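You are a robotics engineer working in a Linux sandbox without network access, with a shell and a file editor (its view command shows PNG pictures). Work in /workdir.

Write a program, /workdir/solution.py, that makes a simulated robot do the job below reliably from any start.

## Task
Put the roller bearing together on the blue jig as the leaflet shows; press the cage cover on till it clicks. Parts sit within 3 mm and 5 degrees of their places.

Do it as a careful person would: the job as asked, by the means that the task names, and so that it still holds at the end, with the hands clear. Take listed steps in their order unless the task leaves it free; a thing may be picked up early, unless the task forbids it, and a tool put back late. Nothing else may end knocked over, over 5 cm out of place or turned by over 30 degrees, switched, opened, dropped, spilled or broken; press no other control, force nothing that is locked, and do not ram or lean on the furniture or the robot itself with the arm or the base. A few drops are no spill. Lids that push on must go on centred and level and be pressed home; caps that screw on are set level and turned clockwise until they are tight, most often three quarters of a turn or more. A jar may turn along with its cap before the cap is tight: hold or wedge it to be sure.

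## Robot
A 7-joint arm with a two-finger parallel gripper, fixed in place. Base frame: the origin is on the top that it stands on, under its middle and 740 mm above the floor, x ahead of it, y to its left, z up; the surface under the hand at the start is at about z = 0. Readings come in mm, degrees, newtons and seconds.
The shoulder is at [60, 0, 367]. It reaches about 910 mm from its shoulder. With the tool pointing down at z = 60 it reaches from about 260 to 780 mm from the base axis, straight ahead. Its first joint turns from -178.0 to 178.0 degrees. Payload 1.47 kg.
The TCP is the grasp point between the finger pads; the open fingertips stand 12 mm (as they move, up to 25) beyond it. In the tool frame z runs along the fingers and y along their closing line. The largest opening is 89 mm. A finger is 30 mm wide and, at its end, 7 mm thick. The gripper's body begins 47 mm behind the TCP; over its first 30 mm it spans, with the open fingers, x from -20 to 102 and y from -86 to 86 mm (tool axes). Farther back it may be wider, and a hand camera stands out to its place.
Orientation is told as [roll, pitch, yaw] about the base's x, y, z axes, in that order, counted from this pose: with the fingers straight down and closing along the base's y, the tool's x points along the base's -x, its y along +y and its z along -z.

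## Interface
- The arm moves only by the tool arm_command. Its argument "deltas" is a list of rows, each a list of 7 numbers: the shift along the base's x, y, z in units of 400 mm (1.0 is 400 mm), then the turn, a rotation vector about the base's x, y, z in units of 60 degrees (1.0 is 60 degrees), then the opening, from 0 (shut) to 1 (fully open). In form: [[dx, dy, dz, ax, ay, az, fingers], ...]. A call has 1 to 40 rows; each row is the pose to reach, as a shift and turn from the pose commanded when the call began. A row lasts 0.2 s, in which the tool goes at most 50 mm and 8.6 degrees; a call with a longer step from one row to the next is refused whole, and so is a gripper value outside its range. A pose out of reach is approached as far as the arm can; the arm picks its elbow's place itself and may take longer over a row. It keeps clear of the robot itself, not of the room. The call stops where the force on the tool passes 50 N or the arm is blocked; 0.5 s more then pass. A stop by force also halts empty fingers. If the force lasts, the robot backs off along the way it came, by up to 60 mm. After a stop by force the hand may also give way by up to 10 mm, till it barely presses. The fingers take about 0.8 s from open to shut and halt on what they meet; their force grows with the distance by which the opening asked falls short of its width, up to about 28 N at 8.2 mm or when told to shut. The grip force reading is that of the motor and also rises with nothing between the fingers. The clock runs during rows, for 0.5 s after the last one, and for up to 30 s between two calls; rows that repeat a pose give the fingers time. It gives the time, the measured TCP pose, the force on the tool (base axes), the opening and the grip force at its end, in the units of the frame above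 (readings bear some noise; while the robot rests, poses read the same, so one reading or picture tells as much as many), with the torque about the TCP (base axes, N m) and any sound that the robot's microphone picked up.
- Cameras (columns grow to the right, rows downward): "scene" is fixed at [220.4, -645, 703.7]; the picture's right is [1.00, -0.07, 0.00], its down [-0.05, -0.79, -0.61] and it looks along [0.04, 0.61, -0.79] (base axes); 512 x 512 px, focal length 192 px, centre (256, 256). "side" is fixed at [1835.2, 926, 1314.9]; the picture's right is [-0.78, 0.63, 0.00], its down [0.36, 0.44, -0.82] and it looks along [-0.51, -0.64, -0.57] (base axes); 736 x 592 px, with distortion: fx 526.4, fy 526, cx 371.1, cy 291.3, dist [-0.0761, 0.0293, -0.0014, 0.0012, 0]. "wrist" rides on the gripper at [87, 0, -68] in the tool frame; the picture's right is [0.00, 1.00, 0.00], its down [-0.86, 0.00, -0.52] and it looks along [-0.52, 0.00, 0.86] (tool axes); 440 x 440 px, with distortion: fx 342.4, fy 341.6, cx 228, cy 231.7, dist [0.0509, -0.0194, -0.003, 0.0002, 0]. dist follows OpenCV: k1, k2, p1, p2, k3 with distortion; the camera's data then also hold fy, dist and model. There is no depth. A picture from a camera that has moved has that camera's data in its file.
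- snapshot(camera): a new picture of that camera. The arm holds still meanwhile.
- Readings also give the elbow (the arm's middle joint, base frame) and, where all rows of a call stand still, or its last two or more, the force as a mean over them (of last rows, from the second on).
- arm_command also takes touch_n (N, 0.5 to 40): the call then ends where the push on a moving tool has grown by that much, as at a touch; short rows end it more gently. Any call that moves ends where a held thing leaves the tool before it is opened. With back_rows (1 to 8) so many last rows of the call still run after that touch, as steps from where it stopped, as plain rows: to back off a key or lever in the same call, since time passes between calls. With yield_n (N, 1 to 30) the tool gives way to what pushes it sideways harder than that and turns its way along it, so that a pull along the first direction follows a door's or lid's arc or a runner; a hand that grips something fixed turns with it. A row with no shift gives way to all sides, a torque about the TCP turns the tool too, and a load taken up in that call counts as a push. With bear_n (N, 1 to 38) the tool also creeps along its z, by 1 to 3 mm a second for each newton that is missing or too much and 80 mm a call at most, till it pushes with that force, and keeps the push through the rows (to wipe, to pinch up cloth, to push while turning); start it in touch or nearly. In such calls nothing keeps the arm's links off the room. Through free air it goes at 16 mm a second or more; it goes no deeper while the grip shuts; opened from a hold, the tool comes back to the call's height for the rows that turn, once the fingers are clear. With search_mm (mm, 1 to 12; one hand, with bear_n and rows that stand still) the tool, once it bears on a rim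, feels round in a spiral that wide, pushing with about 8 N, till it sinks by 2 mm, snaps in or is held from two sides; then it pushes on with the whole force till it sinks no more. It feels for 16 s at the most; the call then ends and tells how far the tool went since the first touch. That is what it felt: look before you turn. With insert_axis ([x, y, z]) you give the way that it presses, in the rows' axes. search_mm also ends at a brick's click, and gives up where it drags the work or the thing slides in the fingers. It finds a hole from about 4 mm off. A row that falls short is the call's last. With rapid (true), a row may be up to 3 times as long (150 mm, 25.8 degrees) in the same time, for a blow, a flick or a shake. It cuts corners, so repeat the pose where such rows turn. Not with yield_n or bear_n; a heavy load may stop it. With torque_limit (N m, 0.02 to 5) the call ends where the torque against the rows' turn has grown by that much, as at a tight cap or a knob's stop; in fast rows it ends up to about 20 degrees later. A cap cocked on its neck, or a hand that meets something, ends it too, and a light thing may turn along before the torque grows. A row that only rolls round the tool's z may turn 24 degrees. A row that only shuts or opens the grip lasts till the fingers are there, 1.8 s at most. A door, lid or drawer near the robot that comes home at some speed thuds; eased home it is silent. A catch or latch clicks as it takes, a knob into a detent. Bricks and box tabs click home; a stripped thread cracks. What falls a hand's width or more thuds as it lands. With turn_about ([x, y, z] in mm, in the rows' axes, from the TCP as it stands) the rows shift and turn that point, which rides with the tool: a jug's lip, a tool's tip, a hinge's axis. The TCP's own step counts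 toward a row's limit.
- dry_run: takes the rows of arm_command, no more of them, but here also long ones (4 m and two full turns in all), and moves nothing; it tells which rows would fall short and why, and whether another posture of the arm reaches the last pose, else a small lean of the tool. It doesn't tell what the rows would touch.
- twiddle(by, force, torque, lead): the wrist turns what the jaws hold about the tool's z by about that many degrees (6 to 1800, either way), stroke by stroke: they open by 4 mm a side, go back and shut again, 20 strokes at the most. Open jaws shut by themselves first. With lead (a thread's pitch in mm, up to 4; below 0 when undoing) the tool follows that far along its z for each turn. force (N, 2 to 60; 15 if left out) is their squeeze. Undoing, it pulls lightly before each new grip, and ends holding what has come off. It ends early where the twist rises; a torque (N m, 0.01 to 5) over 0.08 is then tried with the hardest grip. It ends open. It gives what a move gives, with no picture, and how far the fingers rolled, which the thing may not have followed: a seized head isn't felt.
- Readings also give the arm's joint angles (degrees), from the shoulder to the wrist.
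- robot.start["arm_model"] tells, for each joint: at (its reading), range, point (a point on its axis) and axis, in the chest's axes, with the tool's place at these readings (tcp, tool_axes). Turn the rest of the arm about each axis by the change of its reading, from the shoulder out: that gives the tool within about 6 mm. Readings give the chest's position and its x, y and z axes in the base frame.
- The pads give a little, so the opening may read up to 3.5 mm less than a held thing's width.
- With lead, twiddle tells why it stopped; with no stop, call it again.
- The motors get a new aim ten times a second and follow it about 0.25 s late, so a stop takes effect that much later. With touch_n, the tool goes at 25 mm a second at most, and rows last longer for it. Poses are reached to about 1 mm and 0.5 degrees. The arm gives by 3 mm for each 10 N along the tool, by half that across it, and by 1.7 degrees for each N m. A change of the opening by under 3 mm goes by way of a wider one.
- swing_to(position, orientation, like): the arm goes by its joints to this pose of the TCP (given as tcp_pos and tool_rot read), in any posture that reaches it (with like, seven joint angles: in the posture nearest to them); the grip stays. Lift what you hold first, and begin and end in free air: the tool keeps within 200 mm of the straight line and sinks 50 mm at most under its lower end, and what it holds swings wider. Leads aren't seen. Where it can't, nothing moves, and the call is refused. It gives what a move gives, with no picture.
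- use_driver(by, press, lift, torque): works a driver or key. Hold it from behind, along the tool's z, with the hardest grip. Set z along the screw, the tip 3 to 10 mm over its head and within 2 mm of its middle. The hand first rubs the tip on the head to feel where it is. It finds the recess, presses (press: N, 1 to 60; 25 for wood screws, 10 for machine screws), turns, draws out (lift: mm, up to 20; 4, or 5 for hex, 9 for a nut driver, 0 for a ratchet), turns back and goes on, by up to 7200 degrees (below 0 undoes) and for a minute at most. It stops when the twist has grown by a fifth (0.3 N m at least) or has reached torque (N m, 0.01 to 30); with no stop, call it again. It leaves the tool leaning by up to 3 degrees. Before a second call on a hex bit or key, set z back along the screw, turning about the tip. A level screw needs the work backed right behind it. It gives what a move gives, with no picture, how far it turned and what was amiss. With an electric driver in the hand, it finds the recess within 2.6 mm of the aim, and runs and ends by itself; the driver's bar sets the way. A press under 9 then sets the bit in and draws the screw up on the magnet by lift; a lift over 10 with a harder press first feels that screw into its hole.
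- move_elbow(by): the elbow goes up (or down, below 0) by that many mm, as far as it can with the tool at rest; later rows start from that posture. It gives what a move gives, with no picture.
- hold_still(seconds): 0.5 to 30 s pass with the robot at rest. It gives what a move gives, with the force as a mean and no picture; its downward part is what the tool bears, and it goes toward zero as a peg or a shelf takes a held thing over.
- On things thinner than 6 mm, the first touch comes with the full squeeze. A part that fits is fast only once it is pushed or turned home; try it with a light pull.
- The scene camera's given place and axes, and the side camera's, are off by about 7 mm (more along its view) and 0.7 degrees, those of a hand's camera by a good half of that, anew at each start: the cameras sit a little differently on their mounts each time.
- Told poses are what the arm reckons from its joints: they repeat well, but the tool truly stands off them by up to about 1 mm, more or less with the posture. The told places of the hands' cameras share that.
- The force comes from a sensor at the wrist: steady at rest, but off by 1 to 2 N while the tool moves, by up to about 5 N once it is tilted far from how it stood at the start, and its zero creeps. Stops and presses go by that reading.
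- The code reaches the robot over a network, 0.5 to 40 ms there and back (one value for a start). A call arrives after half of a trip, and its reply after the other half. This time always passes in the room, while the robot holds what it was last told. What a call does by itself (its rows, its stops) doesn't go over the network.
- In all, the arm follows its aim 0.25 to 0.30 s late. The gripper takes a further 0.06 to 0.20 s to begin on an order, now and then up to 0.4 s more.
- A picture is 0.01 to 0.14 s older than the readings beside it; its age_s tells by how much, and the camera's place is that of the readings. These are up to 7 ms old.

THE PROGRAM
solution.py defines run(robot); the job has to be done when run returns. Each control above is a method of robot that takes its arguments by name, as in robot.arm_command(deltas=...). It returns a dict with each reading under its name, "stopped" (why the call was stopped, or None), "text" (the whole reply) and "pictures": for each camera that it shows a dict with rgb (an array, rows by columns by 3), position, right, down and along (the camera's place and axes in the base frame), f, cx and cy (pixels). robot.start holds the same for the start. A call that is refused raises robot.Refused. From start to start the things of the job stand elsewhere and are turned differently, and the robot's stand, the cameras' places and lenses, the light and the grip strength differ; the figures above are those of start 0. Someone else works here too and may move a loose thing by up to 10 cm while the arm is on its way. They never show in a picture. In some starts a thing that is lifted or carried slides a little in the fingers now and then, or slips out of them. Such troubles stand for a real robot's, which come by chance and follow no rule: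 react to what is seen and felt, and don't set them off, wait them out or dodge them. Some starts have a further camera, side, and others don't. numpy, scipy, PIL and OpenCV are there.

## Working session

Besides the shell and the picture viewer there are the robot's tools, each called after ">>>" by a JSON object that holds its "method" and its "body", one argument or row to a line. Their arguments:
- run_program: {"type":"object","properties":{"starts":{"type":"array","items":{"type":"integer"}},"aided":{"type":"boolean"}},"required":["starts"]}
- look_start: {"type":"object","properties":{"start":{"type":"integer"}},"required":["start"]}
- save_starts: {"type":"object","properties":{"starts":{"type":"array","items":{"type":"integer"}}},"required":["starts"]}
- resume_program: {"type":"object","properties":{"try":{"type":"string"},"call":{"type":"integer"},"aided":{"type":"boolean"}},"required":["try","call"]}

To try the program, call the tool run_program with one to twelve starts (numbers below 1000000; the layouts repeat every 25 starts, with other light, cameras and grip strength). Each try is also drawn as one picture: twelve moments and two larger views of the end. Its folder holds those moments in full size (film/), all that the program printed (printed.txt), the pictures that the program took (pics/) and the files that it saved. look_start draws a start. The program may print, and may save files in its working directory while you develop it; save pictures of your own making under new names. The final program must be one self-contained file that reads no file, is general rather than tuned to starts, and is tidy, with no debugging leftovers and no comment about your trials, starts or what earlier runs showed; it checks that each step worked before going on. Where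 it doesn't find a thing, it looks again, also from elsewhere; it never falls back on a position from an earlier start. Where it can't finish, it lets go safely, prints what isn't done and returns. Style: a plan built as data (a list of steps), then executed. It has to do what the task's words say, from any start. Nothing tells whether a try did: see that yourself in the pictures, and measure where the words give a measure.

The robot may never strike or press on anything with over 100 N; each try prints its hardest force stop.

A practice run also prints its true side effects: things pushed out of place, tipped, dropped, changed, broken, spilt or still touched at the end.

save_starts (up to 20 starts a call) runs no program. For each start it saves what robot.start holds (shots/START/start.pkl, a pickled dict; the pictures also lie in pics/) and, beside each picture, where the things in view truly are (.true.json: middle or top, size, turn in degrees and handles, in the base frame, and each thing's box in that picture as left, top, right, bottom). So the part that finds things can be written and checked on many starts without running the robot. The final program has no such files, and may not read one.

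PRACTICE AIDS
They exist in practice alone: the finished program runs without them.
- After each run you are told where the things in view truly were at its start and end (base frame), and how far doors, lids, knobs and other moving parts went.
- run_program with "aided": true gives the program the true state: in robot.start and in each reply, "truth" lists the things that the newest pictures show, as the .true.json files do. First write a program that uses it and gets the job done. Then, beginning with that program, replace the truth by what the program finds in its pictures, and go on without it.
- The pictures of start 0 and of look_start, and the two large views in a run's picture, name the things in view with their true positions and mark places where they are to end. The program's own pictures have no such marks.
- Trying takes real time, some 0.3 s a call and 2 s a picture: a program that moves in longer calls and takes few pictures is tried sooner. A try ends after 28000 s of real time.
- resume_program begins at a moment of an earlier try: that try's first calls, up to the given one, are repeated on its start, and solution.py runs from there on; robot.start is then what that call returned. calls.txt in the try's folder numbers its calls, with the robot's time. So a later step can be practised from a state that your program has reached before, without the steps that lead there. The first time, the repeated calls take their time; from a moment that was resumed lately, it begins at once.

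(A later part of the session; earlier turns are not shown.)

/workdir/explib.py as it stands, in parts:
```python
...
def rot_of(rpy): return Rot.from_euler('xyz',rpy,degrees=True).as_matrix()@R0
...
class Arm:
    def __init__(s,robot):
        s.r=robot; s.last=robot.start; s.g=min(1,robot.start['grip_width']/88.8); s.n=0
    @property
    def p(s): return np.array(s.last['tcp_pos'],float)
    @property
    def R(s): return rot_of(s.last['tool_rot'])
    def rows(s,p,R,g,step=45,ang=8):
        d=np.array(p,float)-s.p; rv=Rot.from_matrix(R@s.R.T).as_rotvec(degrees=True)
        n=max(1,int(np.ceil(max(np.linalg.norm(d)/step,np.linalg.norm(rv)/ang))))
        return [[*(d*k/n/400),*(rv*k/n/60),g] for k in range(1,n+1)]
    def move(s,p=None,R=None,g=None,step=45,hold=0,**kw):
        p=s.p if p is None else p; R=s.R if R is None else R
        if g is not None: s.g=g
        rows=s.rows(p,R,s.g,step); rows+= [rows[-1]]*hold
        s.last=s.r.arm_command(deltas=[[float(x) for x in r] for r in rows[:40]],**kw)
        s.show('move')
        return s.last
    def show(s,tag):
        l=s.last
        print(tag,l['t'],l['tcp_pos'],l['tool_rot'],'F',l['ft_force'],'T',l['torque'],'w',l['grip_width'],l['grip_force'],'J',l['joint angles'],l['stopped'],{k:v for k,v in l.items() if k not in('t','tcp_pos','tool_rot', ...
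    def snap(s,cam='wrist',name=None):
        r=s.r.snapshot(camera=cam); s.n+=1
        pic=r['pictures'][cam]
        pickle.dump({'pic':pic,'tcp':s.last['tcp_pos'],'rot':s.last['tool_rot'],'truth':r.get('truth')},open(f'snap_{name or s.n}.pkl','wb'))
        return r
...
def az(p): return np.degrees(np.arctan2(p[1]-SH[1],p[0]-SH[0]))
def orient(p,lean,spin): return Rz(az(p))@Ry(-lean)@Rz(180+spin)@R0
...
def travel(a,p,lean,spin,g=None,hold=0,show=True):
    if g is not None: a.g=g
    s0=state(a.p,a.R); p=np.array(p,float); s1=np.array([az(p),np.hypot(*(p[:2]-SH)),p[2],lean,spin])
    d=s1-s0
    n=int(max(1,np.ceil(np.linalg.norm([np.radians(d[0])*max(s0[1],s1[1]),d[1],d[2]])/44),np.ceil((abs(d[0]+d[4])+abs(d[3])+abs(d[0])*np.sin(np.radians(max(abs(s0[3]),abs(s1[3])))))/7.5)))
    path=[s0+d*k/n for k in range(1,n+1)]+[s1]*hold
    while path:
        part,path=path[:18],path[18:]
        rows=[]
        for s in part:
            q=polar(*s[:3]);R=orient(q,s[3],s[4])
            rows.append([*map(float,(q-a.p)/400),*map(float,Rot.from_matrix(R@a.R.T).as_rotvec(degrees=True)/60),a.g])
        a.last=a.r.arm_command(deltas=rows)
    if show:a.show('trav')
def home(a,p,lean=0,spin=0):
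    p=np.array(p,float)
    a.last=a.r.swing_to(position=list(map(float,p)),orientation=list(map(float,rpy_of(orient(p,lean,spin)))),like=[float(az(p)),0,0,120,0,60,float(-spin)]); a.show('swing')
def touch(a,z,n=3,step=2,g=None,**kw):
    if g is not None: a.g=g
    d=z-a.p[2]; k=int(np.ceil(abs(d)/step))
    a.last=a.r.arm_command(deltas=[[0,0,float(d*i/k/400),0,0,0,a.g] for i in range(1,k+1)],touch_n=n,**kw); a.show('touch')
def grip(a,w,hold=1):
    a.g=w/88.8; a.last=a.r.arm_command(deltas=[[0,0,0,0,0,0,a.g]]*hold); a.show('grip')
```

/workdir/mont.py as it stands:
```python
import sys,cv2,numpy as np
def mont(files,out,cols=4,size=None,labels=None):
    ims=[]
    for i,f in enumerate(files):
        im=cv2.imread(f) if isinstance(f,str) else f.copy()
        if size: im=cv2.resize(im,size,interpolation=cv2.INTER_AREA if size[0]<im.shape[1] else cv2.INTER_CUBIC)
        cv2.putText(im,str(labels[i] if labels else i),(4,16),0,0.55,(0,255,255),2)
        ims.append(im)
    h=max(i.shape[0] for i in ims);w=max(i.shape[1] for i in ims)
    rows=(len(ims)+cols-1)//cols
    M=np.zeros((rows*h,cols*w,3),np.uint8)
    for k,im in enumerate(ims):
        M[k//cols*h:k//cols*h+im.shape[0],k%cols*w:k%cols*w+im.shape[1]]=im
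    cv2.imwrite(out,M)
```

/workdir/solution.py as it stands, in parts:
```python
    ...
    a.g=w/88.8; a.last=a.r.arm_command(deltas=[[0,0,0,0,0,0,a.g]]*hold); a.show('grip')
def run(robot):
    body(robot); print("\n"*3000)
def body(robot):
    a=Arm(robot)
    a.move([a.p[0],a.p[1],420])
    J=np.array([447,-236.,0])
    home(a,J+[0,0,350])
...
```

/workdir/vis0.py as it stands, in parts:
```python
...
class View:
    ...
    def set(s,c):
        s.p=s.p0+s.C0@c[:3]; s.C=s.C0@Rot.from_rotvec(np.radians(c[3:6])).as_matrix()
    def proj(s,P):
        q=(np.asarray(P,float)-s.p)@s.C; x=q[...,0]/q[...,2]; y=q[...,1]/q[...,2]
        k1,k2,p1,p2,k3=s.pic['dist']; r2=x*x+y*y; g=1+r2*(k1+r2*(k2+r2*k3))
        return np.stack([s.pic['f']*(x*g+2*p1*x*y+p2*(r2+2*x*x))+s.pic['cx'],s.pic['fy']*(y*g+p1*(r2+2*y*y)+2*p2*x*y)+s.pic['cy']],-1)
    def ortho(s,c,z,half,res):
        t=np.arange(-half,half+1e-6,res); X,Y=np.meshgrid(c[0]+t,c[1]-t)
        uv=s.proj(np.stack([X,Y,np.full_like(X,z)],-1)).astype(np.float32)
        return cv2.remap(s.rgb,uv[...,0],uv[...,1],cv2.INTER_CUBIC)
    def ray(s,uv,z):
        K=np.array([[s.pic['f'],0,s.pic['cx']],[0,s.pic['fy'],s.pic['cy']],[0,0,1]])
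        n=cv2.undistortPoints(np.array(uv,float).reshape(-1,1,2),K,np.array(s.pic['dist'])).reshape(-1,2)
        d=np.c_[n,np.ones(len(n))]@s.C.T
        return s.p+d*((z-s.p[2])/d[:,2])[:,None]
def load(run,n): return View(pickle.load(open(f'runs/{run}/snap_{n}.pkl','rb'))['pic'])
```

View /workdir/v/a.png

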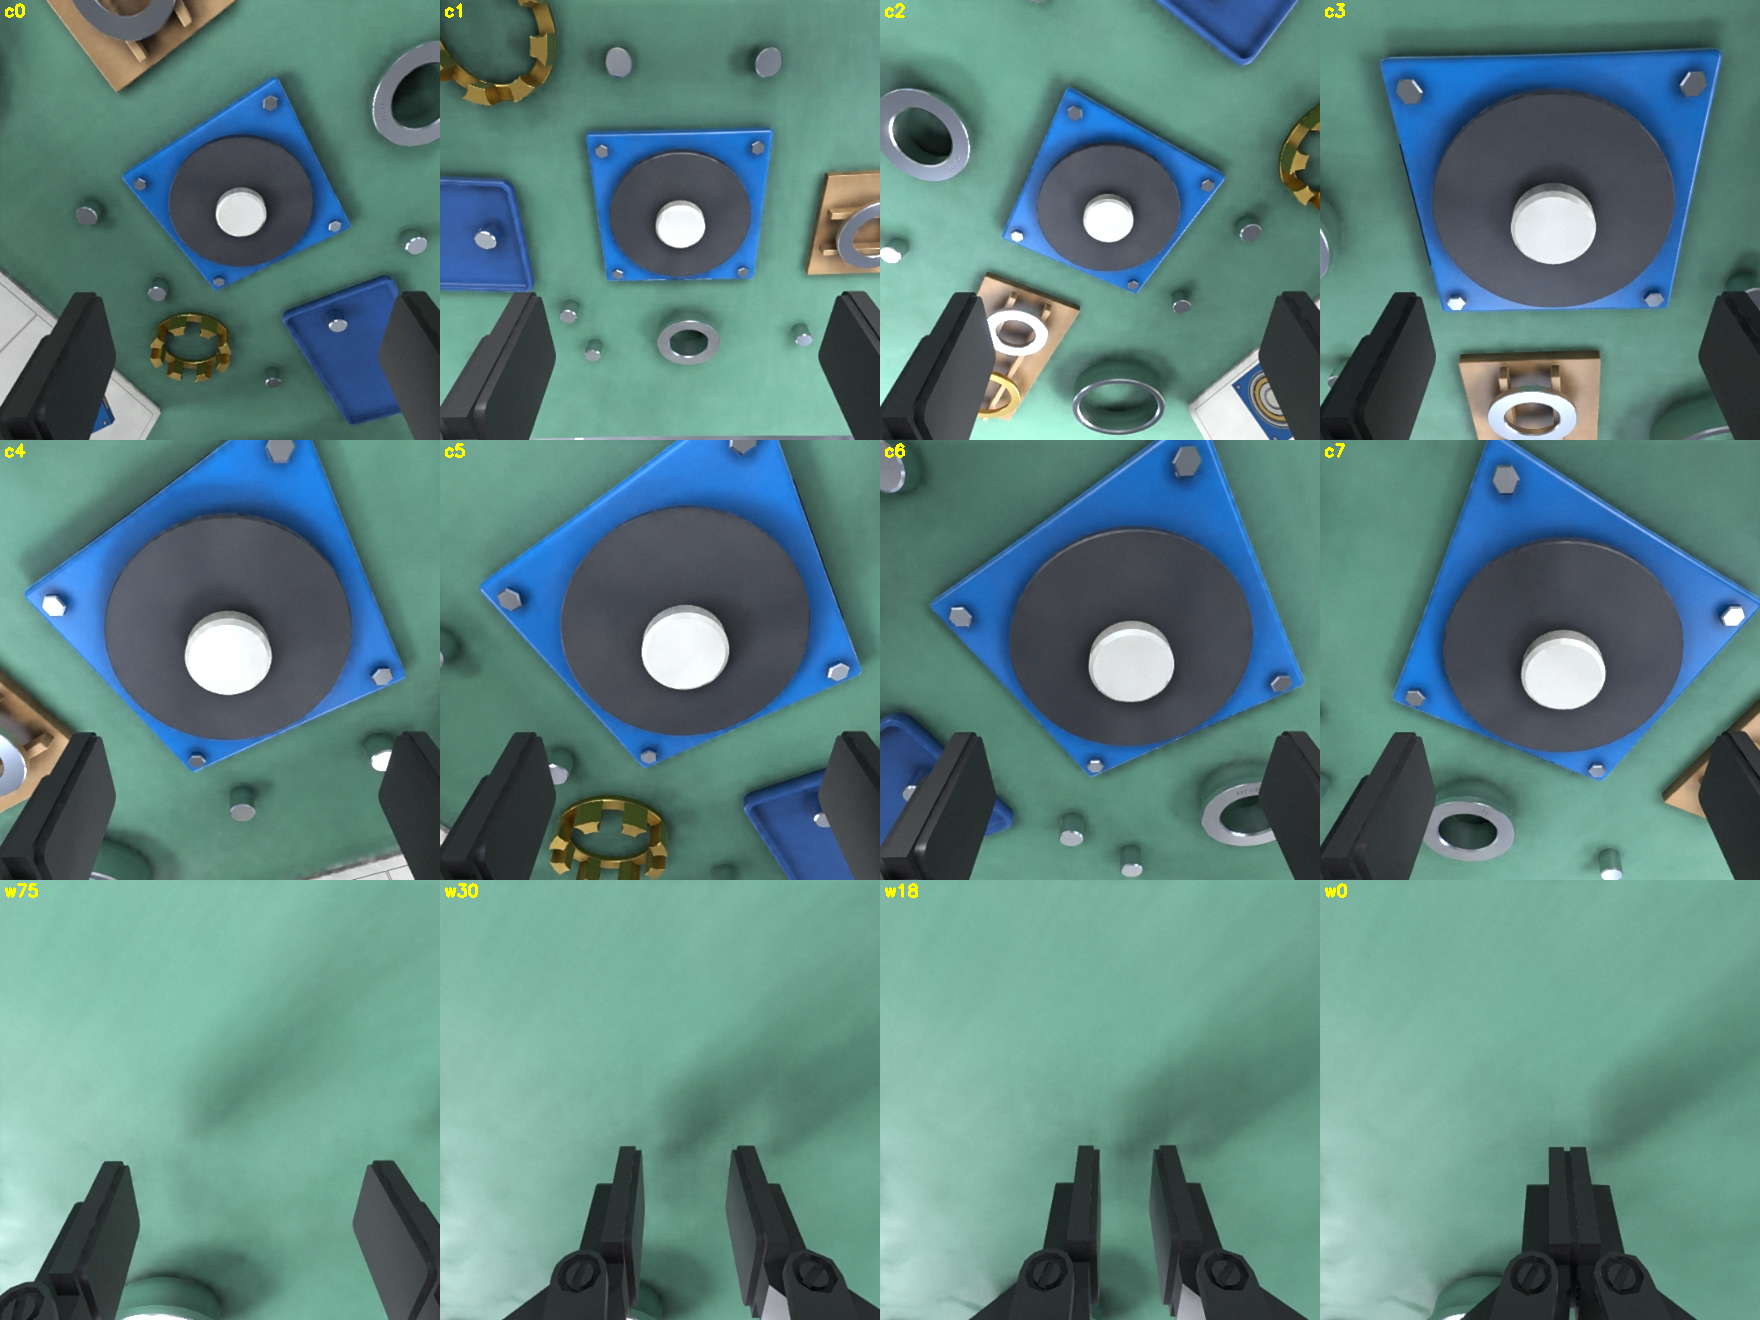

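```bash
cd /workdir; cat >> vis0.py <<'E'
def circ(c,r,z,th): return np.stack([c[0]+r*np.cos(th),c[1]+r*np.sin(th),np.full_like(th,z)],-1)
def outline(v,c,prof,th,sign=1):
    uv=np.array([v.proj(circ(c,r,z,th)) for r,z in prof])
    t=v.proj(circ(c,*prof[-1],th+1e-3))-uv[-1]; n=np.stack([-t[:,1],t[:,0]],-1); n/=np.linalg.norm(n,axis=1)[:,None]
    if np.sum(n*(uv[-1]-uv[-1].mean(0)))<0: n=-n
    k=np.argmax(sign*np.einsum('pij,ij->pi',uv,n),0)
    return uv[k,np.arange(len(th))],n,k
def edges(ch,uv,n,w,pol):
    s=np.arange(-w,w+.01,.25); pts=uv[:,None]+s[None,:,None]*n[:,None]
    p=map_coordinates(ch,[pts[...,1],pts[...,0]],order=1,mode='nearest')
    g=gaussian_filter(p,(0,2.5),order=(0,1),mode='nearest')*4
    g=np.abs(g) if pol==0 else g*pol
    k=np.clip(g.argmax(1),1,len(s)-2); i=np.arange(len(k))
    a,b,c=g[i,k-1],g[i,k],g[i,k+1]; d=np.clip(.5*(a-c)/np.minimum(a-2*b+c,-1e-9),-1,1)
    return uv+(s[k]+d*.25)[:,None]*n,b
E
cat > cal0.py <<'E'
from vis0 import *
np.set_printoptions(precision=2,suppress=True,linewidth=200)
vs=[load('007_start1',f'c{k}') for k in range(8)]+[load('004_start1',n) for n in ('jig_top','jig_59','jig_35')]
th=np.linspace(0,2*np.pi,120,endpoint=False)
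# corr6, jig xy, R, zp, r, ztop, bias a, bias b, c
x=np.r_[np.zeros(6),447,-236,57,14,19.8,33,0,0,1.5,22]
def profs(x): return [[(x[8],x[9]),(x[8],x[15]-0.7),(x[8]-0.7,x[15])],[(x[10],x[15]),(x[10],x[11]-x[14]),(x[10]-x[14],x[11])]]
off=np.zeros((len(vs),3))
for w in (12,6,3,2.5):
    obs=[]
    for i,v in enumerate(vs):
        v.set(x[:6]); f=v.rgb.astype(float)
        for j,(ch,pol) in enumerate([(f[...,2]-f[...,0],1),(f.mean(2),-1)]):
            uv,n,k=outline(v,x[6:8],profs(x)[j],th); e,st=edges(ch,uv,n,w,pol)
            ok=st>0.4*np.median(st); obs.append((i,j,e[ok],n[ok],ok))
    def res(x,split=False):
        out=[]
        for i,j,e,n,ok in obs:
            vs[i].set(x[:6]); uv,_,_=outline(vs[i],x[6:8],profs(x)[j],th); out.append(np.sum((e-uv[ok])*n,1)-x[12+j])
        return out if split else np.r_[np.concatenate(out),(x[15]-22)*100]
    x=least_squares(res,x,loss='soft_l1',f_scale=.5).x
    print(w,x,np.median(np.abs(res(x))))
for (i,j,e,n,ok),r in zip(obs,res(x,True)):
    A=np.c_[n,np.ones(len(n))]; s=np.linalg.lstsq(A,r,rcond=None)[0]; d=np.linalg.norm(vs[i].p-[*x[6:8],22])
    print(i,j,'shift mm',s*d/342,'rms px',np.median(np.abs(r-A@s)).round(2))
print(x[:6].tolist())
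E
python3 cal0.py
```

```text
12 [  -1.67   -0.34    2.77   -0.33   -0.9     2.4   449.66 -239.98   58.4    10.09   20.54   33.48   -2.19   -3.03    2.77   22.  ] 1.63437854151055
6 [  -5.51    2.01    3.55    0.02   -0.26    2.57  450.52 -241.69   57.18   11.79   19.05   30.92    0.42    0.24   -0.27   22.  ] 0.47981708482543
3 [  -5.77    2.11    3.5     0.01   -0.21    2.47  450.6  -241.81   57.1    11.77   19.18   30.99    0.56    0.34   -0.15   22.  ] 0.42282117756268167
2.5 [  -5.8     2.06    3.54   -0.     -0.2     2.47  450.6  -241.81   57.08   11.77   19.16   30.96    0.55    0.44   -0.12   22.  ] 0.41498102115972174
0 0 shift mm [-0.13 -0.43  0.07] rms px 0.19
0 1 shift mm [-0.6  -0.46 -0.09] rms px 0.17
1 0 shift mm [0.3  0.29 0.01] rms px 0.18
1 1 shift mm [ 0.17  0.28 -0.11] rms px 0.13
2 0 shift mm [-0.05  0.23 -0.  ] rms px 0.2
2 1 shift mm [-0.39  0.33  0.  ] rms px 0.08
3 0 shift mm [ 0.38  0.37 -0.02] rms px 0.17
3 1 shift mm [0.09 0.47 0.04] rms px 0.1
4 0 shift mm [ 0.21 -0.02 -0.04] rms px 0.22
4 1 shift mm [-0.21  0.12  0.03] rms px 0.07
5 0 shift mm [0.33 0.12 0.02] rms px 0.27
5 1 shift mm [-0.14  0.21  0.02] rms px 0.11
6 0 shift mm [ 0.38 -0.07  0.02] rms px 0.27
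6 1 shift mm [-0.09 -0.11 -0.  ] rms px 0.12
7 0 shift mm [ 0.04  0.02 -0.01] rms px 0.31
7 1 shift mm [-0.28 -0.03 -0.06] rms px 0.18
8 0 shift mm [-0.48 -0.24 -0.11] rms px 0.07
8 1 shift mm [-0.4  -0.18 -0.04] rms px 0.05
9 0 shift mm [ 0.34 -0.44 -0.05] rms px 0.3
9 1 shift mm [-0.08 -0.37  0.02] rms px 0.1
10 0 shift mm [ 0.54 -0.32 -0.03] rms px 0.75
10 1 shift mm [ 0.03 -0.23  0.07] rms px 0.37
[-5.801003628460204, 2.0614819197649834, 3.54280793471832, -0.0015083081260519016, -0.2006116353558694, 2.468225835332471]
```

```bash
cd /workdir; cat > cal0.py <<'E'
from vis0 import *
from mont import *
np.set_printoptions(precision=2,suppress=True,linewidth=200)
vs=[load('007_start1',f'c{k}') for k in range(8)]+[load('004_start1',n) for n in ('jig_top','jig_59','jig_35')]
th=np.linspace(0,2*np.pi,120,endpoint=False)
# corr6, jig xy, R, zp, r, ztop, bias a, bias b, c, zdisc, yaw, half, bias
x=np.r_[-5,0,2,0,0,0,450,-241,57,12,19.5,32,0,0,1.5,22,0,70,0]
def profs(x): return [[(x[8],x[9]),(x[8],x[15]-0.7),(x[8]-0.7,x[15])],[(x[10],x[15]),(x[10],x[11]-x[14]),(x[10]-x[14],x[11])]]
def square(v,x):
    t=np.linspace(-60,60,25); U=[];N=[]
    for k in range(4):
        a=np.radians(x[16]+90*k); e=np.array([np.cos(a),np.sin(a)]); g=np.array([-e[1],e[0]])
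        uv=np.array([v.proj(np.c_[x[6:8]+h*e+t[:,None]*g,np.full(25,z)]) for h,z in [(x[17],x[15]-22),(x[17],x[9]-1),(x[17]-1,x[9])]])
        d=uv[0,-1]-uv[0,0]; n=np.array([-d[1],d[0]])/np.linalg.norm(d)
        if n@(uv[0,12]-v.proj([*x[6:8],0]))<0:n=-n
        U.append(uv[np.argmax(uv@n,0),np.arange(25)]);N.append(np.tile(n,(25,1)))
    return np.vstack(U),np.vstack(N),0
def model(v,x,j): return square(v,x) if j==2 else outline(v,x[6:8],profs(x)[j],th)
for w in (14,8,5,3,2.5):
    obs=[]
    for i,v in enumerate(vs):
        v.set(x[:6]); f=v.rgb.astype(float)
        for j,(ch,pol) in enumerate([(f[...,2]-f[...,0],1),(f.mean(2),-1),(f[...,2]-f[...,1],-1)]):
            uv,n,k=model(v,x,j); e,st=edges(ch,uv,n,w,pol)
            ok=(st>0.4*np.median(st))&(uv>5).all(1)&(uv<435).all(1); obs.append((i,j,e[ok],n[ok],ok))
    def res(x,split=False):
        out=[]
        for i,j,e,n,ok in obs:
            vs[i].set(x[:6]); uv,_,_=model(vs[i],x,j); out.append(np.sum((e-uv[ok])*n,1)-x[[12,13,18][j]])
        return out if split else np.r_[np.concatenate(out),(x[15]-22)*100,(x[14]-1.5)*100]
    x=least_squares(res,x,loss='soft_l1',f_scale=.5,max_nfev=15).x
print(w,x,np.median(np.abs(res(x))))
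for (i,j,e,n,ok),r in zip(obs,res(x,True)):
    A=np.c_[n,np.ones(len(n))]; s=np.linalg.lstsq(A,r,rcond=None)[0]; d=np.linalg.norm(vs[i].p-[*x[6:8],22])
    print(i,j,s*d/342,np.median(np.abs(r-A@s)).round(2),end='\n' if j==2 else ' | ')
print(x[:6].tolist())
E
python3 cal0.py
```

```text
2.5 [  -5.78    2.14    3.51   -0.     -0.2     1.81  450.65 -241.82   57.13   11.66   19.3    32.44    0.5     0.3     1.5    22.     -1.6    68.9     0.32] 0.5133923917096528
0 0 [-0.35 -0.4   0.06] 0.15 | 0 1 [-0.71 -0.36 -0.05] 0.19 | 0 2 [ 0.09 -0.45  0.08] 0.11
1 0 [0.12 0.3  0.  ] 0.14 | 1 1 [ 0.1   0.35 -0.06] 0.12 | 1 2 [ 0.4   0.62 -0.08] 0.16
2 0 [-0.23  0.31 -0.01] 0.17 | 2 1 [-0.46  0.47  0.05] 0.08 | 2 2 [-0.57  0.52 -0.05] 0.42
3 0 [ 0.26  0.41 -0.01] 0.2 | 3 1 [0.09 0.57 0.05] 0.08 | 3 2 [ 0.46  0.59 -0.1 ] 0.14
4 0 [ 0.05  0.07 -0.05] 0.16 | 4 1 [-0.22  0.27  0.03] 0.09 | 4 2 [ 0.12 -0.03 -0.01] 0.35
5 0 [0.16 0.19 0.01] 0.25 | 5 1 [-0.2   0.33  0.02] 0.11 | 5 2 [ 0.4  -0.06  0.08] 0.25
6 0 [ 0.2  -0.04  0.01] 0.21 | 6 1 [-0.14 -0.05  0.  ] 0.1 | 6 2 [ 0.42 -0.12  0.  ] 0.42
7 0 [-0.11  0.03 -0.03] 0.22 | 7 1 [-0.31  0.02 -0.04] 0.13 | 7 2 [ 0.2  -0.05  0.08] 0.18
8 0 [-0.58 -0.46 -0.14] 0.05 | 8 1 [-0.47 -0.47  0.  ] 0.06 | 8 2 [-0.71 -0.36 -0.22] 0.08
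9 0 [ 0.16 -0.63 -0.08] 0.19 | 9 1 [-0.12 -0.54  0.02] 0.07 | 9 2 [ 0.28 -0.49 -0.06] 0.14
10 0 [ 0.42 -0.51 -0.04] 0.52 | 10 1 [ 0.01 -0.55  0.02] 0.19 | 10 2 [ 0.66  0.33 -0.36] 0.33
[-5.7783130057192755, 2.141036642137574, 3.5076305096978047, -0.0038425410764140926, -0.1982234770189829, 1.8111279222122665]
```

```bash
cd /workdir; sed -i 's/(x\[14\]-1.5)\*100\]/(x[14]-1.5)*100,x[5]*float(sys.argv[1])]/; s/^from mont import \*/import sys/; s/max_nfev=15/max_nfev=40,x_scale="jac"/' cal0.py; python3 cal0.py 1000;  python3 cal0.py 0 | head -1
```

```text
2.5 [  -5.97    2.33    2.95   -0.03    0.01    0.    450.77 -241.75   57.3    11.49   19.42   32.67    0.51    0.12    1.5    22.      0.14   69.13    0.38] 0.4778979014964063
0 0 [-0.18 -0.38 -0.01] 0.13 | 0 1 [-0.26 -0.4  -0.03] 0.23 | 0 2 [ 0.11 -0.38 -0.01] 0.23
1 0 [ 0.38  0.4  -0.09] 0.08 | 1 1 [0.54 0.33 0.  ] 0.11 | 1 2 [ 0.47  0.75 -0.19] 0.11
2 0 [-0.04  0.49 -0.08] 0.11 | 2 1 [-0.03  0.59  0.09] 0.08 | 2 2 [-0.54  0.73 -0.16] 0.24
3 0 [0.17 0.48 0.01] 0.22 | 3 1 [0.28 0.6  0.05] 0.09 | 3 2 [ 0.09  0.67 -0.08] 0.13
4 0 [-0.09  0.18 -0.03] 0.13 | 4 1 [-0.06  0.34  0.03] 0.07 | 4 2 [-0.22  0.15  0.02] 0.09
5 0 [0.03 0.24 0.01] 0.19 | 5 1 [-0.04  0.31  0.01] 0.13 | 5 2 [0.05 0.07 0.09] 0.09
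6 0 [ 0.1  -0.01 -0.  ] 0.1 | 6 1 [ 0.07 -0.09 -0.01] 0.12 | 6 2 [ 0.13 -0.03  0.01] 0.18
7 0 [-0.16  0.07 -0.02] 0.09 | 7 1 [-0.06 -0.   -0.03] 0.13 | 7 2 [-0.05  0.05  0.05] 0.2
8 0 [-0.31 -0.98 -0.19] 0.11 | 8 1 [-0.31 -1.1   0.01] 0.07 | 8 2 [-0.44 -0.9  -0.24] 0.1
9 0 [-0.02 -0.97 -0.14] 0.14 | 9 1 [-0.05 -1.02 -0.08] 0.17 | 9 2 [-0.15 -0.73 -0.17] 0.09
10 0 [ 0.21 -0.96 -0.19] 0.2 | 10 1 [ 0.31 -1.14 -0.02] 0.12 | 10 2 [ 0.02 -0.47 -0.38] 0.12
[-5.973319109800358, 2.3331063417140356, 2.954833690651586, -0.028469946540560495, 0.011044275155711322, 0.00023500875779331671]
2.5 [  -5.78    2.14    3.51   -0.     -0.2     1.81  450.65 -241.82   57.13   11.66   19.3    32.44    0.5     0.3     1.5    22.     -1.6    68.9     0.32] 0.5132444348898809
```

```bash
cd /workdir; cat > dim0.py <<'E'
from vis0 import *
from mont import *
np.set_printoptions(precision=2,suppress=True,linewidth=200)
corr=np.array([-5.97,2.33,2.95,0,0,0])
ims=[]
for n,c,z,half in [('cage_top',(325,-104),22,50),('in_top',(458,-386),22,40),('out_59',(672,-107),27,62),('flat_top',(614,-258),23,40),('cov_top',(729,-256),23,50),('rol_59',(509,-126),17,14)]:
    v=load('004_start1',n); v.set(corr); res=half/280
    im=v.ortho(c,z,half,res)[:,:,::-1].copy()
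    for k in range(-half,half+1):
        if k%5==0 or half<20: cv2.line(im,(int(280+k/res),275 if k%10 else 270),(int(280+k/res),285 if k%10 else 290),(0,0,255),1);cv2.line(im,(275 if k%10 else 270,int(280+k/res)),(285 if k%10 else 290,int(280+k/res)),(0,0,255),1)
    ims.append(im)
mont(ims,'v/a.png',3)
E
python3 dim0.py
```

```text
(no output)
```

View /workdir/v/a.png

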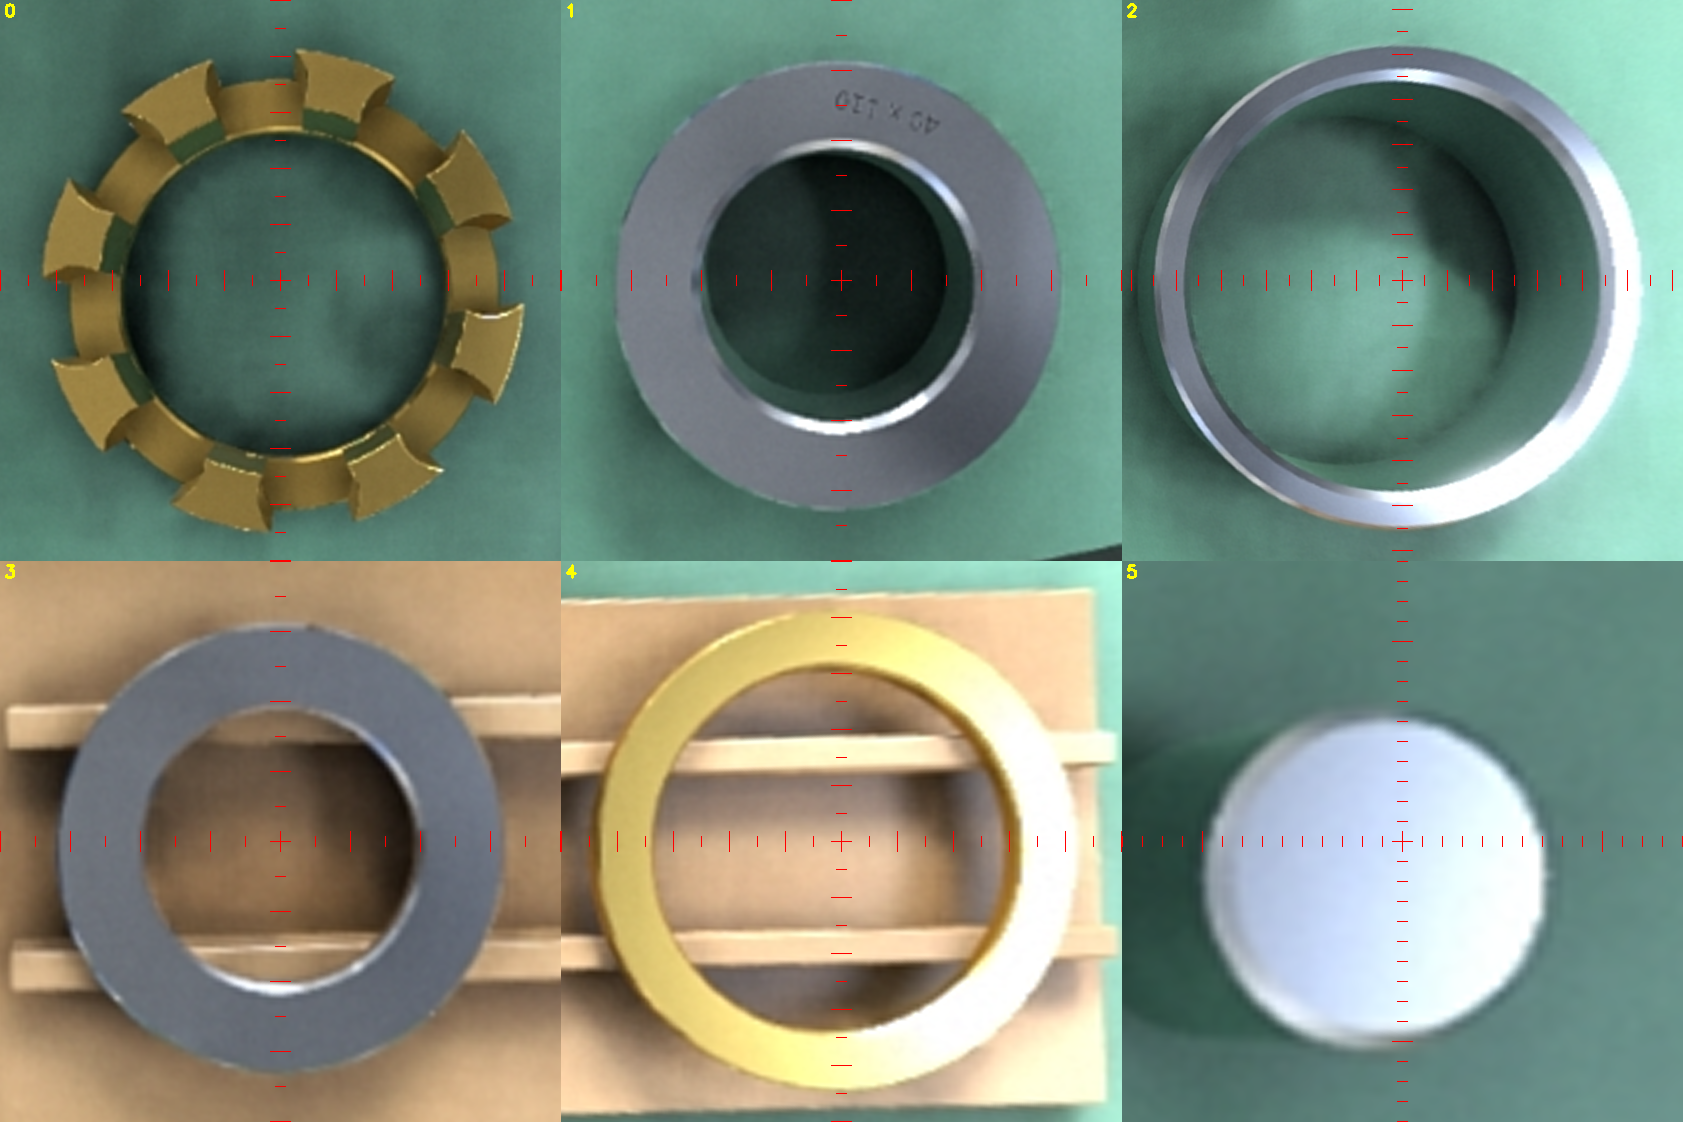

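```bash
cd /workdir; python3 - <<'E'
s=open('explib.py').read()
# track the commanded pose
s=s.replace("""    @property
    def p(s): return np.array(s.last['tcp_pos'],float)
    @property
    def R(s): return rot_of(s.last['tool_rot'])
""","""        s.sync()
    def sync(s): s.p=np.array(s.last['tcp_pos'],float); s.R=rot_of(s.last['tool_rot'])
    def send(s,rows,**kw):
        s.last=s.r.arm_command(deltas=[[float(x) for x in r] for r in rows],**kw)
        if s.last['stopped'] or any('reach' in k for k in s.last) or 'bear_n' in kw or 'yield_n' in kw:
            s.p=np.array(s.last['tcp_pos'],float)
            if any('reach' in k for k in s.last): s.sync()
        else:
            r=np.array(rows[-1]); s.p=s.p+r[:3]*400; s.R=Rot.from_rotvec(r[3:6]*60,degrees=True).as_matrix()@s.R
        return s.last
""")
s=s.replace("s.last=s.r.arm_command(deltas=[[float(x) for x in r] for r in rows[:40]],**kw)","s.send(rows[:40],**kw)")
s=s.replace("a.last=a.r.arm_command(deltas=rows)","a.send(rows)")
s=s.replace("a.last=a.r.arm_command(deltas=[[0,0,float(d*i/k/400),0,0,0,a.g] for i in range(1,k+1)],touch_n=n,**kw)","a.send([[0,0,float(d*i/k/400),0,0,0,a.g] for i in range(1,k+1)],touch_n=n,**kw)")
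s=s.replace("a.last=a.r.arm_command(deltas=[[0,0,0,0,0,0,a.g]]*hold)","a.send([[0,0,0,0,0,0,a.g]]*hold)")
s=s.replace("float(-spin)]); a.show('swing')","float(-spin)]); a.p=p; a.R=orient(p,lean,spin); a.show('swing')")
s=s.replace("print(tag,l['t'],l['tcp_pos'],l['tool_rot'],","print(tag,l['t'],l['tcp_pos'],'err',np.round(l['tcp_pos']-s.p,1).tolist(),np.round(Rot.from_matrix(rot_of(l['tool_rot'])@s.R.T).as_rotvec(degrees=True),1).tolist(),")
s=s.replace("'truth':r.get('truth')}","'truth':r.get('truth'),'cmd':(s.p,s.R),'q':s.last['joint angles'],'w':s.last['grip_width']}")
s+='''
def run(robot):
    try: body(robot)
    finally: print("\\n"*3000)
'''
open('explib.py','w').write(s)
E
cat explib.py > solution.py; cat >> solution.py <<'E'
def body(robot):
    a=Arm(robot)
    a.move([a.p[0],a.p[1],420])
    J=np.array([450.7,-241.7,22])
    home(a,J+[0,0,350])
    k=0
    for (z,lean,spin,u,w) in [(300,0,0,0,0),(300,0,0,.45,-.45),(300,0,0,-.45,-.45),(300,0,0,0,.45),(300,31,0,0,0),(300,31,0,.4,-.4),(300,31,0,-.4,-.4),(300,31,0,0,.4),(150,31,0,0,0),(140,0,0,0,0),(140,0,0,0,0),(180,0,0,.3,-.25),(180,0,0,-.3,-.25),(140,0,90,0,0),(140,0,170,0,0),(140,0,-90,0,0),(140,0,-170,0,0),(140,0,0,0,0),(150,-15,0,0,0)]:
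        R=orient(J,lean,spin); al=np.radians(31.15)
        d=R@(np.array([-np.sin(al),0,np.cos(al)])+u*np.array([0,1,0])+w*np.array([-np.cos(al),0,-np.sin(al)]))
        p=J+d/d[2]*z-R@[87,0,-68]
        if lean: a.move(p,R,hold=1)
        else: travel(a,p,0,spin+az(J)-az(p),hold=1)
        a.snap(name=f'c{k}'); k+=1
    a.last=robot.hold_still(seconds=1); a.show('still'); a.snap(name=f'c{k}')
E
```

```text
(no output)
```

>>> {"method": "run_program", "body": {
  "starts": [1,26],
  "aided": true
}}

```text
start 1: the program ran to its end; ended at 56 s after 44 calls; force stops 0; side effects: none; picture: runs/008_start1/film.png
truly, at the start (base frame, mm): flat steel ring middle [614.0, -258.0, 21.0], turned 1.0 degrees; pronged cage middle [325.0, -104.0, 11.0], turned -83.0 degrees; ribbed inner ring middle [458.0, -386.0, 11.0], turned 164.0 degrees; large outer ring middle [672.0, -107.0, 14.0], turned -66.0 degrees; bearing roller middle [410.0, -123.0, 9.0], turned -40.0 degrees; bearing roller middle [509.0, -126.0, 9.0], turned -179.0 degrees; cage cover middle [729.0, -256.0, 20.0], turned 1.0 degrees; leaflet middle [453.0, 92.0, 133.0], turned -2.0 degrees; ring rest middle [679.0, -257.0, 9.0], turned 1.0 degrees; shallow tray middle [201.0, -259.0, 6.0], turned -3.0 degrees
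truly, at the end (base frame, mm): flat steel ring middle [614.0, -258.0, 21.0], turned 1.0 degrees; pronged cage middle [325.0, -104.0, 11.0], turned -83.0 degrees; ribbed inner ring middle [458.0, -386.0, 11.0], turned 164.0 degrees; large outer ring middle [672.0, -107.0, 14.0], turned -66.0 degrees; bearing roller middle [337.0, -350.0, 9.0], turned -146.0 degrees; bearing roller middle [410.0, -123.0, 9.0], turned -40.0 degrees; bearing roller middle [509.0, -126.0, 9.0], turned -179.0 degrees; bearing roller middle [232.0, -155.0, 9.0], turned -114.0 degrees; bearing roller middle [285.0, -256.0, 13.0], turned 45.0 degrees; cage cover middle [729.0, -256.0, 20.0], turned 1.0 degrees; ring rest middle [679.0, -257.0, 9.0], turned 1.0 degrees; shallow tray middle [201.0, -259.0, 6.0], turned -3.0 degrees; leaflet middle [453.0, 92.0, 133.0], turned -2.0 degrees

start 26: the program ran to its end; ended at 56 s after 44 calls; force stops 0; side effects: none; picture: runs/008_start26/film.png
truly, at the start (base frame, mm): flat steel ring middle [614.0, -258.0, 21.0], turned 1.0 degrees; pronged cage middle [325.0, -104.0, 11.0], turned -83.0 degrees; ribbed inner ring middle [458.0, -386.0, 11.0], turned 164.0 degrees; large outer ring middle [672.0, -107.0, 14.0], turned -66.0 degrees; bearing roller middle [337.0, -350.0, 9.0], turned -146.0 degrees; bearing roller middle [410.0, -123.0, 9.0], turned -40.0 degrees; bearing roller middle [228.0, -427.0, 9.0], turned -42.0 degrees; bearing roller middle [509.0, -126.0, 9.0], turned -179.0 degrees; bearing roller middle [232.0, -155.0, 9.0], turned -114.0 degrees; bearing roller middle [354.0, -408.0, 9.0], turned -173.0 degrees; bearing roller middle [285.0, -256.0, 13.0], turned 45.0 degrees; bearing roller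 middle [579.0, -388.0, 9.0], turned 137.0 degrees; cage cover middle [729.0, -256.0, 20.0], turned 1.0 degrees; leaflet middle [453.0, 92.0, 133.0], turned -2.0 degrees; ring rest middle [679.0, -257.0, 9.0], turned 1.0 degrees; shallow tray middle [201.0, -259.0, 6.0], turned -3.0 degrees
truly, at the end (base frame, mm): flat steel ring middle [614.0, -258.0, 21.0], turned 1.0 degrees; pronged cage middle [325.0, -104.0, 11.0], turned -83.0 degrees; ribbed inner ring middle [458.0, -386.0, 11.0], turned 164.0 degrees; large outer ring middle [672.0, -107.0, 14.0], turned -66.0 degrees; bearing roller middle [337.0, -350.0, 9.0], turned -146.0 degrees; bearing roller middle [410.0, -123.0, 9.0], turned -40.0 degrees; bearing roller middle [228.0, -427.0, 9.0], turned -42.0 degrees; bearing roller middle [509.0, -126.0, 9.0], turned -179.0 degrees; bearing roller middle [232.0, -155.0, 9.0], turned -114.0 degrees; bearing roller middle [354.0, -408.0, 9.0], turned -173.0 degrees; bearing roller middle [285.0, -256.0, 13.0], turned 45.0 degrees; bearing roller middle [579.0, -388.0, 9.0], turned 137.0 degrees; cage cover middle [729.0, -256.0, 20.0], turned 1.0 degrees; ring rest middle [679.0, -257.0, 9.0], turned 1.0 degrees; shallow tray middle [201.0, -259.0, 6.0], turned -3.0 degrees; leaflet middle [453.0, 92.0, 133.0], turned -2.0 degrees
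```

```bash
cd /workdir; cat > cal1.py <<'E'
from vis0 import *
import sys
np.set_printoptions(precision=2,suppress=True,linewidth=200)
run=sys.argv[1]; fixf=float(sys.argv[2])
D=[pickle.load(open(f'runs/{run}/snap_c{k}.pkl','rb')) for k in range(20)]
vs=[View(d['pic']) for d in D]
st=pickle.load(open('shots/1/start.pkl','rb'))
th=np.linspace(0,2*np.pi,72,endpoint=False)
x=np.r_[0,0,0,0,0,0,450.7,-241.7,57.5,12,19.7,32,0,0,1.5,20,0,70,0,1]
def profs(x): return [[(x[8],x[9]),(x[8],x[15]-0.7),(x[8]-0.7,x[15])],[(x[10],x[15]),(x[10],x[11]-x[14]),(x[10]-x[14],x[11])]]
def square(v,x):
    t=np.linspace(-60,60,15); U=[];N=[]
    for k in range(4):
        a=np.radians(x[16]+90*k); e=np.array([np.cos(a),np.sin(a)]); g=np.array([-e[1],e[0]])
        uv=np.array([v.proj(np.c_[x[6:8]+h*e+t[:,None]*g,np.full(15,z)]) for h,z in [(x[17],x[15]-22),(x[17],x[9]-1),(x[17]-1,x[9])]])
        d=uv[0,-1]-uv[0,0]; n=np.array([-d[1],d[0]])/np.linalg.norm(d)
        if n@(uv[0,7]-v.proj([*x[6:8],0]))<0:n=-n
        U.append(uv[np.argmax(uv@n,0),np.arange(15)]);N.append(np.tile(n,(15,1)))
    return np.vstack(U),np.vstack(N),0
def model(v,x,j): return square(v,x) if j==2 else outline(v,x[6:8],profs(x)[j],th)
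def setv(v,x,i):
    v.set(x[:6]); v.pic['f']=342.4*x[19]; v.pic['fy']=341.6*x[19]
S=np.zeros((20,3))
for w in (22,12,6,3,2.5):
    obs=[]
    for i,v in enumerate(vs):
        setv(v,x,i); v.p=v.p+S[i]; f=v.rgb.astype(float)
        for j,(ch,pol) in enumerate([(f[...,2]-f[...,0],1),(f.mean(2),-1),(f[...,2]-f[...,1],-1)]):
            if w>10 and j!=1: continue
            uv,n,k=model(v,x,j); e,stn=edges(ch,uv,n,w,pol)
            ok=(stn>0.4*np.median(stn))&(uv>5).all(1)&(uv<435).all(1); obs.append((i,j,e[ok],n[ok],ok))
    x0=x.copy()
    def res(y,split=False):
        x=y[:20];S=y[20:].reshape(-1,3)
        out=[]
        for i,j,e,n,ok in obs:
            setv(vs[i],x,i); vs[i].p=vs[i].p+S[i]; uv,_,_=model(vs[i],x,j); out.append(np.sum((e-uv[ok])*n,1)-x[[12,13,18][j]])
        return out if split else np.r_[np.concatenate(out),(x[14]-1.5)*100,(x[19]-1)*(1e4 if w>10 else fixf),(x[8:19]-x0[8:19])*(100 if w>10 else .01),S.ravel()*1.5]
    y=least_squares(res,np.r_[x,S.ravel()],loss='soft_l1',f_scale=.7,max_nfev=8,x_scale='jac').x; x=y[:20];S=y[20:].reshape(-1,3)
print(x,x[19].round(4),np.median(np.abs(res(y))))
for i,d in enumerate(D):
    p,R=d['cmd']; w=d['pic']; Rt=Rot.from_euler('xyz',d['rot'],degrees=True).as_matrix()@np.diag([-1,1,-1])
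    print(i,'S',S[i],'tcp-cmd',d['tcp']-p,Rot.from_matrix(Rt@R.T).as_rotvec(degrees=True),'cam in cmd',R.T@(w['position']-p),'cam in told',Rt.T@(w['position']-d['tcp']))
E
time python3 cal1.py 008_start1 0;python3 cal1.py 008_start26 0 | cut -c1-200 | head -1
```

```text
[  -5.85    3.28   -1.7    -0.09   -0.08    0.2   450.42 -240.91   58.34   12.99   19.78   33.84   -0.43   -0.11    1.5    23.32   -0.08   70.22   -0.68    1.01] 1.0068 0.12271479858526457
0 S [-0.19  0.32 -0.  ] tcp-cmd [-0.02 -0.17 -0.6 ] [-0.06  0.28 -0.06] cam in cmd [ 87.82   0.2  -67.4 ] cam in told [ 87.51   0.19 -68.31]
1 S [-0.46  0.86 -0.4 ] tcp-cmd [-0.53  0.63 -0.5 ] [-0.09  0.05 -0.06] cam in cmd [ 86.99   0.01 -67.7 ] cam in told [ 87.77   0.3  -68.2 ]
2 S [ 0.04  0.44 -0.03] tcp-cmd [-0.14 -0.35  0.2 ] [-0.03  0.14 -0.06] cam in cmd [ 87.33   0.59 -68.1 ] cam in told [ 87.15   0.25 -68.05]
3 S [ 0.55 -0.39 -0.08] tcp-cmd [0. 0. 0.] [0. 0. 0.] cam in cmd [ 87.37   0.15 -68.55] cam in told [ 87.37   0.15 -68.55]
4 S [-0.24  0.21 -1.12] tcp-cmd [-0.53  0.61  0.4 ] [-0.16 -0.26  0.04] cam in cmd [ 86.95   0.2  -68.97] cam in told [ 87.76   0.47 -67.77]
5 S [-0.2   0.08  0.08] tcp-cmd [-0.65  0.09  0.4 ] [-0.03 -0.22 -0.01] cam in cmd [ 86.89   1.01 -68.41] cam in told [ 87.45   0.59 -67.46]
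6 S [-0.23  0.1   0.1 ] tcp-cmd [-0.52 -0.52 -0.1 ] [-0.03 -0.22 -0.01] cam in cmd [ 86.82   1.2  -67.76] cam in told [ 87.26   0.33 -67.45]
7 S [ 0.42 -0.69  0.24] tcp-cmd [ 0.21  0.8  -0.1 ] [ 0.07 -0.05  0.09] cam in cmd [ 87.5   -0.14 -67.7 ] cam in told [ 87.77   0.56 -67.66]
8 S [ 0.4  -0.67  0.02] tcp-cmd [0.1 0.9 0.3] [ 0.15 -0.09  0.05] cam in cmd [ 87.45  -0.15 -68.31] cam in told [ 87.63   0.39 -67.86]
9 S [-0.11 -0.1   0.09] tcp-cmd [ 0.12  0.35 -0.2 ] [-0.   -0.    0.04] cam in cmd [ 87.24  -0.06 -68.  ] cam in told [ 87.32   0.37 -68.2 ]
10 S [-0.12 -0.1   0.06] tcp-cmd [-0.08  0.25 -0.3 ] [-0.14 -0.03  0.04] cam in cmd [ 87.07   0.05 -68.  ] cam in told [ 87.39   0.4  -68.15]
11 S [ 0.14  0.09 -0.04] tcp-cmd [-0.08  0.37  0.6 ] [-0.14 -0.03  0.04] cam in cmd [ 87.14  -0.02 -68.9 ] cam in told [ 87.53   0.44 -68.15]
12 S [-0.12 -0.1  -0.19] tcp-cmd [0.09 0.   0.5 ] [ 0.12 -0.19  0.04] cam in cmd [ 87.11   0.55 -68.9 ] cam in told [ 87.15   0.43 -68.25]
13 S [-0.11 -0.17 -0.21] tcp-cmd [-0.25 -0.08  0.2 ] [0.38 0.24 0.14] cam in cmd [ 85.94   0.87 -68.7 ] cam in told [ 86.37   0.78 -68.21]
14 S [-0.34  0.11 -0.43] tcp-cmd [-0.18  0.18  0.8 ] [-0.01  0.14  0.14] cam in cmd [ 85.55  -0.37 -69.2 ] cam in told [ 85.42  -0.29 -68.25]
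15 S [-0.07 -0.01  0.2 ] tcp-cmd [-0.35  0.28  0.5 ] [-0.05 -0.09  0.04] cam in cmd [ 86.93  -0.57 -68.4 ] cam in told [ 86.98  -1.06 -67.9 ]
16 S [0.21 0.1  0.3 ] tcp-cmd [-0.01 -0.62  0.5 ] [-0.2   0.3   0.04] cam in cmd [ 85.13  -0.38 -69.  ] cam in told [ 85.58  -0.09 -68.2 ]
17 S [ 0.04 -0.1  -0.04] tcp-cmd [0.22 0.55 0.  ] [-0.02 -0.22 -0.06] cam in cmd [ 86.99   0.1  -68.4 ] cam in told [ 87.33   0.48 -68.1 ]
18 S [0.33 0.02 0.43] tcp-cmd [-0.06  0.68 -0.03] [ 0.08 -0.05 -0.18] cam in cmd [ 86.8    0.01 -68.36] cam in told [ 87.18   0.15 -68.5 ]
19 S [ 0.33 -0.06  0.43] tcp-cmd [-0.36  0.18  0.07] [ 0.08 -0.05 -0.18] cam in cmd [ 86.73   0.5  -68.45] cam in told [ 87.13   0.07 -68.48]
[  -1.15   -4.28   -1.72    0.49   -0.15   -0.05  448.77 -240.81   58.     13.11   19.63   33.86   -0.18   -0.      1.5    23.31   -0.09   69.76   -0.3     1.  ] 0.9994 0.12193268174719404
real	0m26.640s
user	0m28.472s
sys	0m0.139s
```

```bash
cd /workdir; grep -m1 "stopped in row" runs/007_start1/printed.txt | cut -c150-700; cat > tri.py <<'E'
from vis0 import *
np.set_printoptions(precision=1,suppress=True,linewidth=200)
def tri(run,obs):
    A=np.zeros((3,3));b=np.zeros(3)
    for n,uv in obs:
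        v=load(run,n); d=v.ray([uv],0)[0]-v.p; d/=np.linalg.norm(d); M=np.eye(3)-np.outer(d,d); A+=M;b+=M@v.p
    return np.linalg.solve(A,b)
r='006_start10'
print('plate front right top',tri(r,[('n2',(256,316)),('n3',(313,337)),('n4',(339,380))]),'bottom',tri(r,[('n2',(256,299)),('n3',(310,321)),('n4',(334,361))]))
print('plate front left top',tri(r,[('n5',(143,274)),('n6',(246,262)),('n7',(345,285))]),'bottom',tri(r,[('n5',(143,256)),('n6',(245,242)),('n7',(338,269))]))
print('rear left',tri(r,[('n6',(14,308)),('n7',(98,229))]))
print('pole',tri(r,[('n6',(52,325)),('n7',(122,268))]))
print('leaflet front corner',tri(r,[('n5',(97,268)),('n6',(168,224)),('n7',(259,214))]))
v=load(r,'n7'); print('top corner',v.ray([(138,188)],265),'rear',v.ray([(171,77)],3))
v=load(r,'f1'); print('other corner',v.ray([(311,266)],0),'top',v.ray([(183,187)],265))
E
python3 tri.py
```

```text
topped in row 16: the force on the tool changed by as much as was asked; the commanded pose now lies on the row's line, as far along as the tool got {"joints allow a turn about the tool's z of": [190.0, -200.0], 'stopped in row 16': "the force on the tool changed by as much as was asked; the commanded pose now lies on the row's line, as far along as the tool got"} []
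plate front right top [ 138.8 -127.    99.5] bottom [ 138.1 -129.5   69. ]
plate front left top [135.8 210.   97.3] bottom [136.1 216.4  67.6]
rear left [-136.3  215.    98.8]
pole [-105.9  179.8  101.8]
leaflet front corner [ 37.8 235.7   4. ]
top corner [[-73.4 336.  265. ]] rear [[-103.4  365.1    3. ]]
other corner [[318.1 545.3   0. ]] top [[207.7 647.2 265. ]]
```

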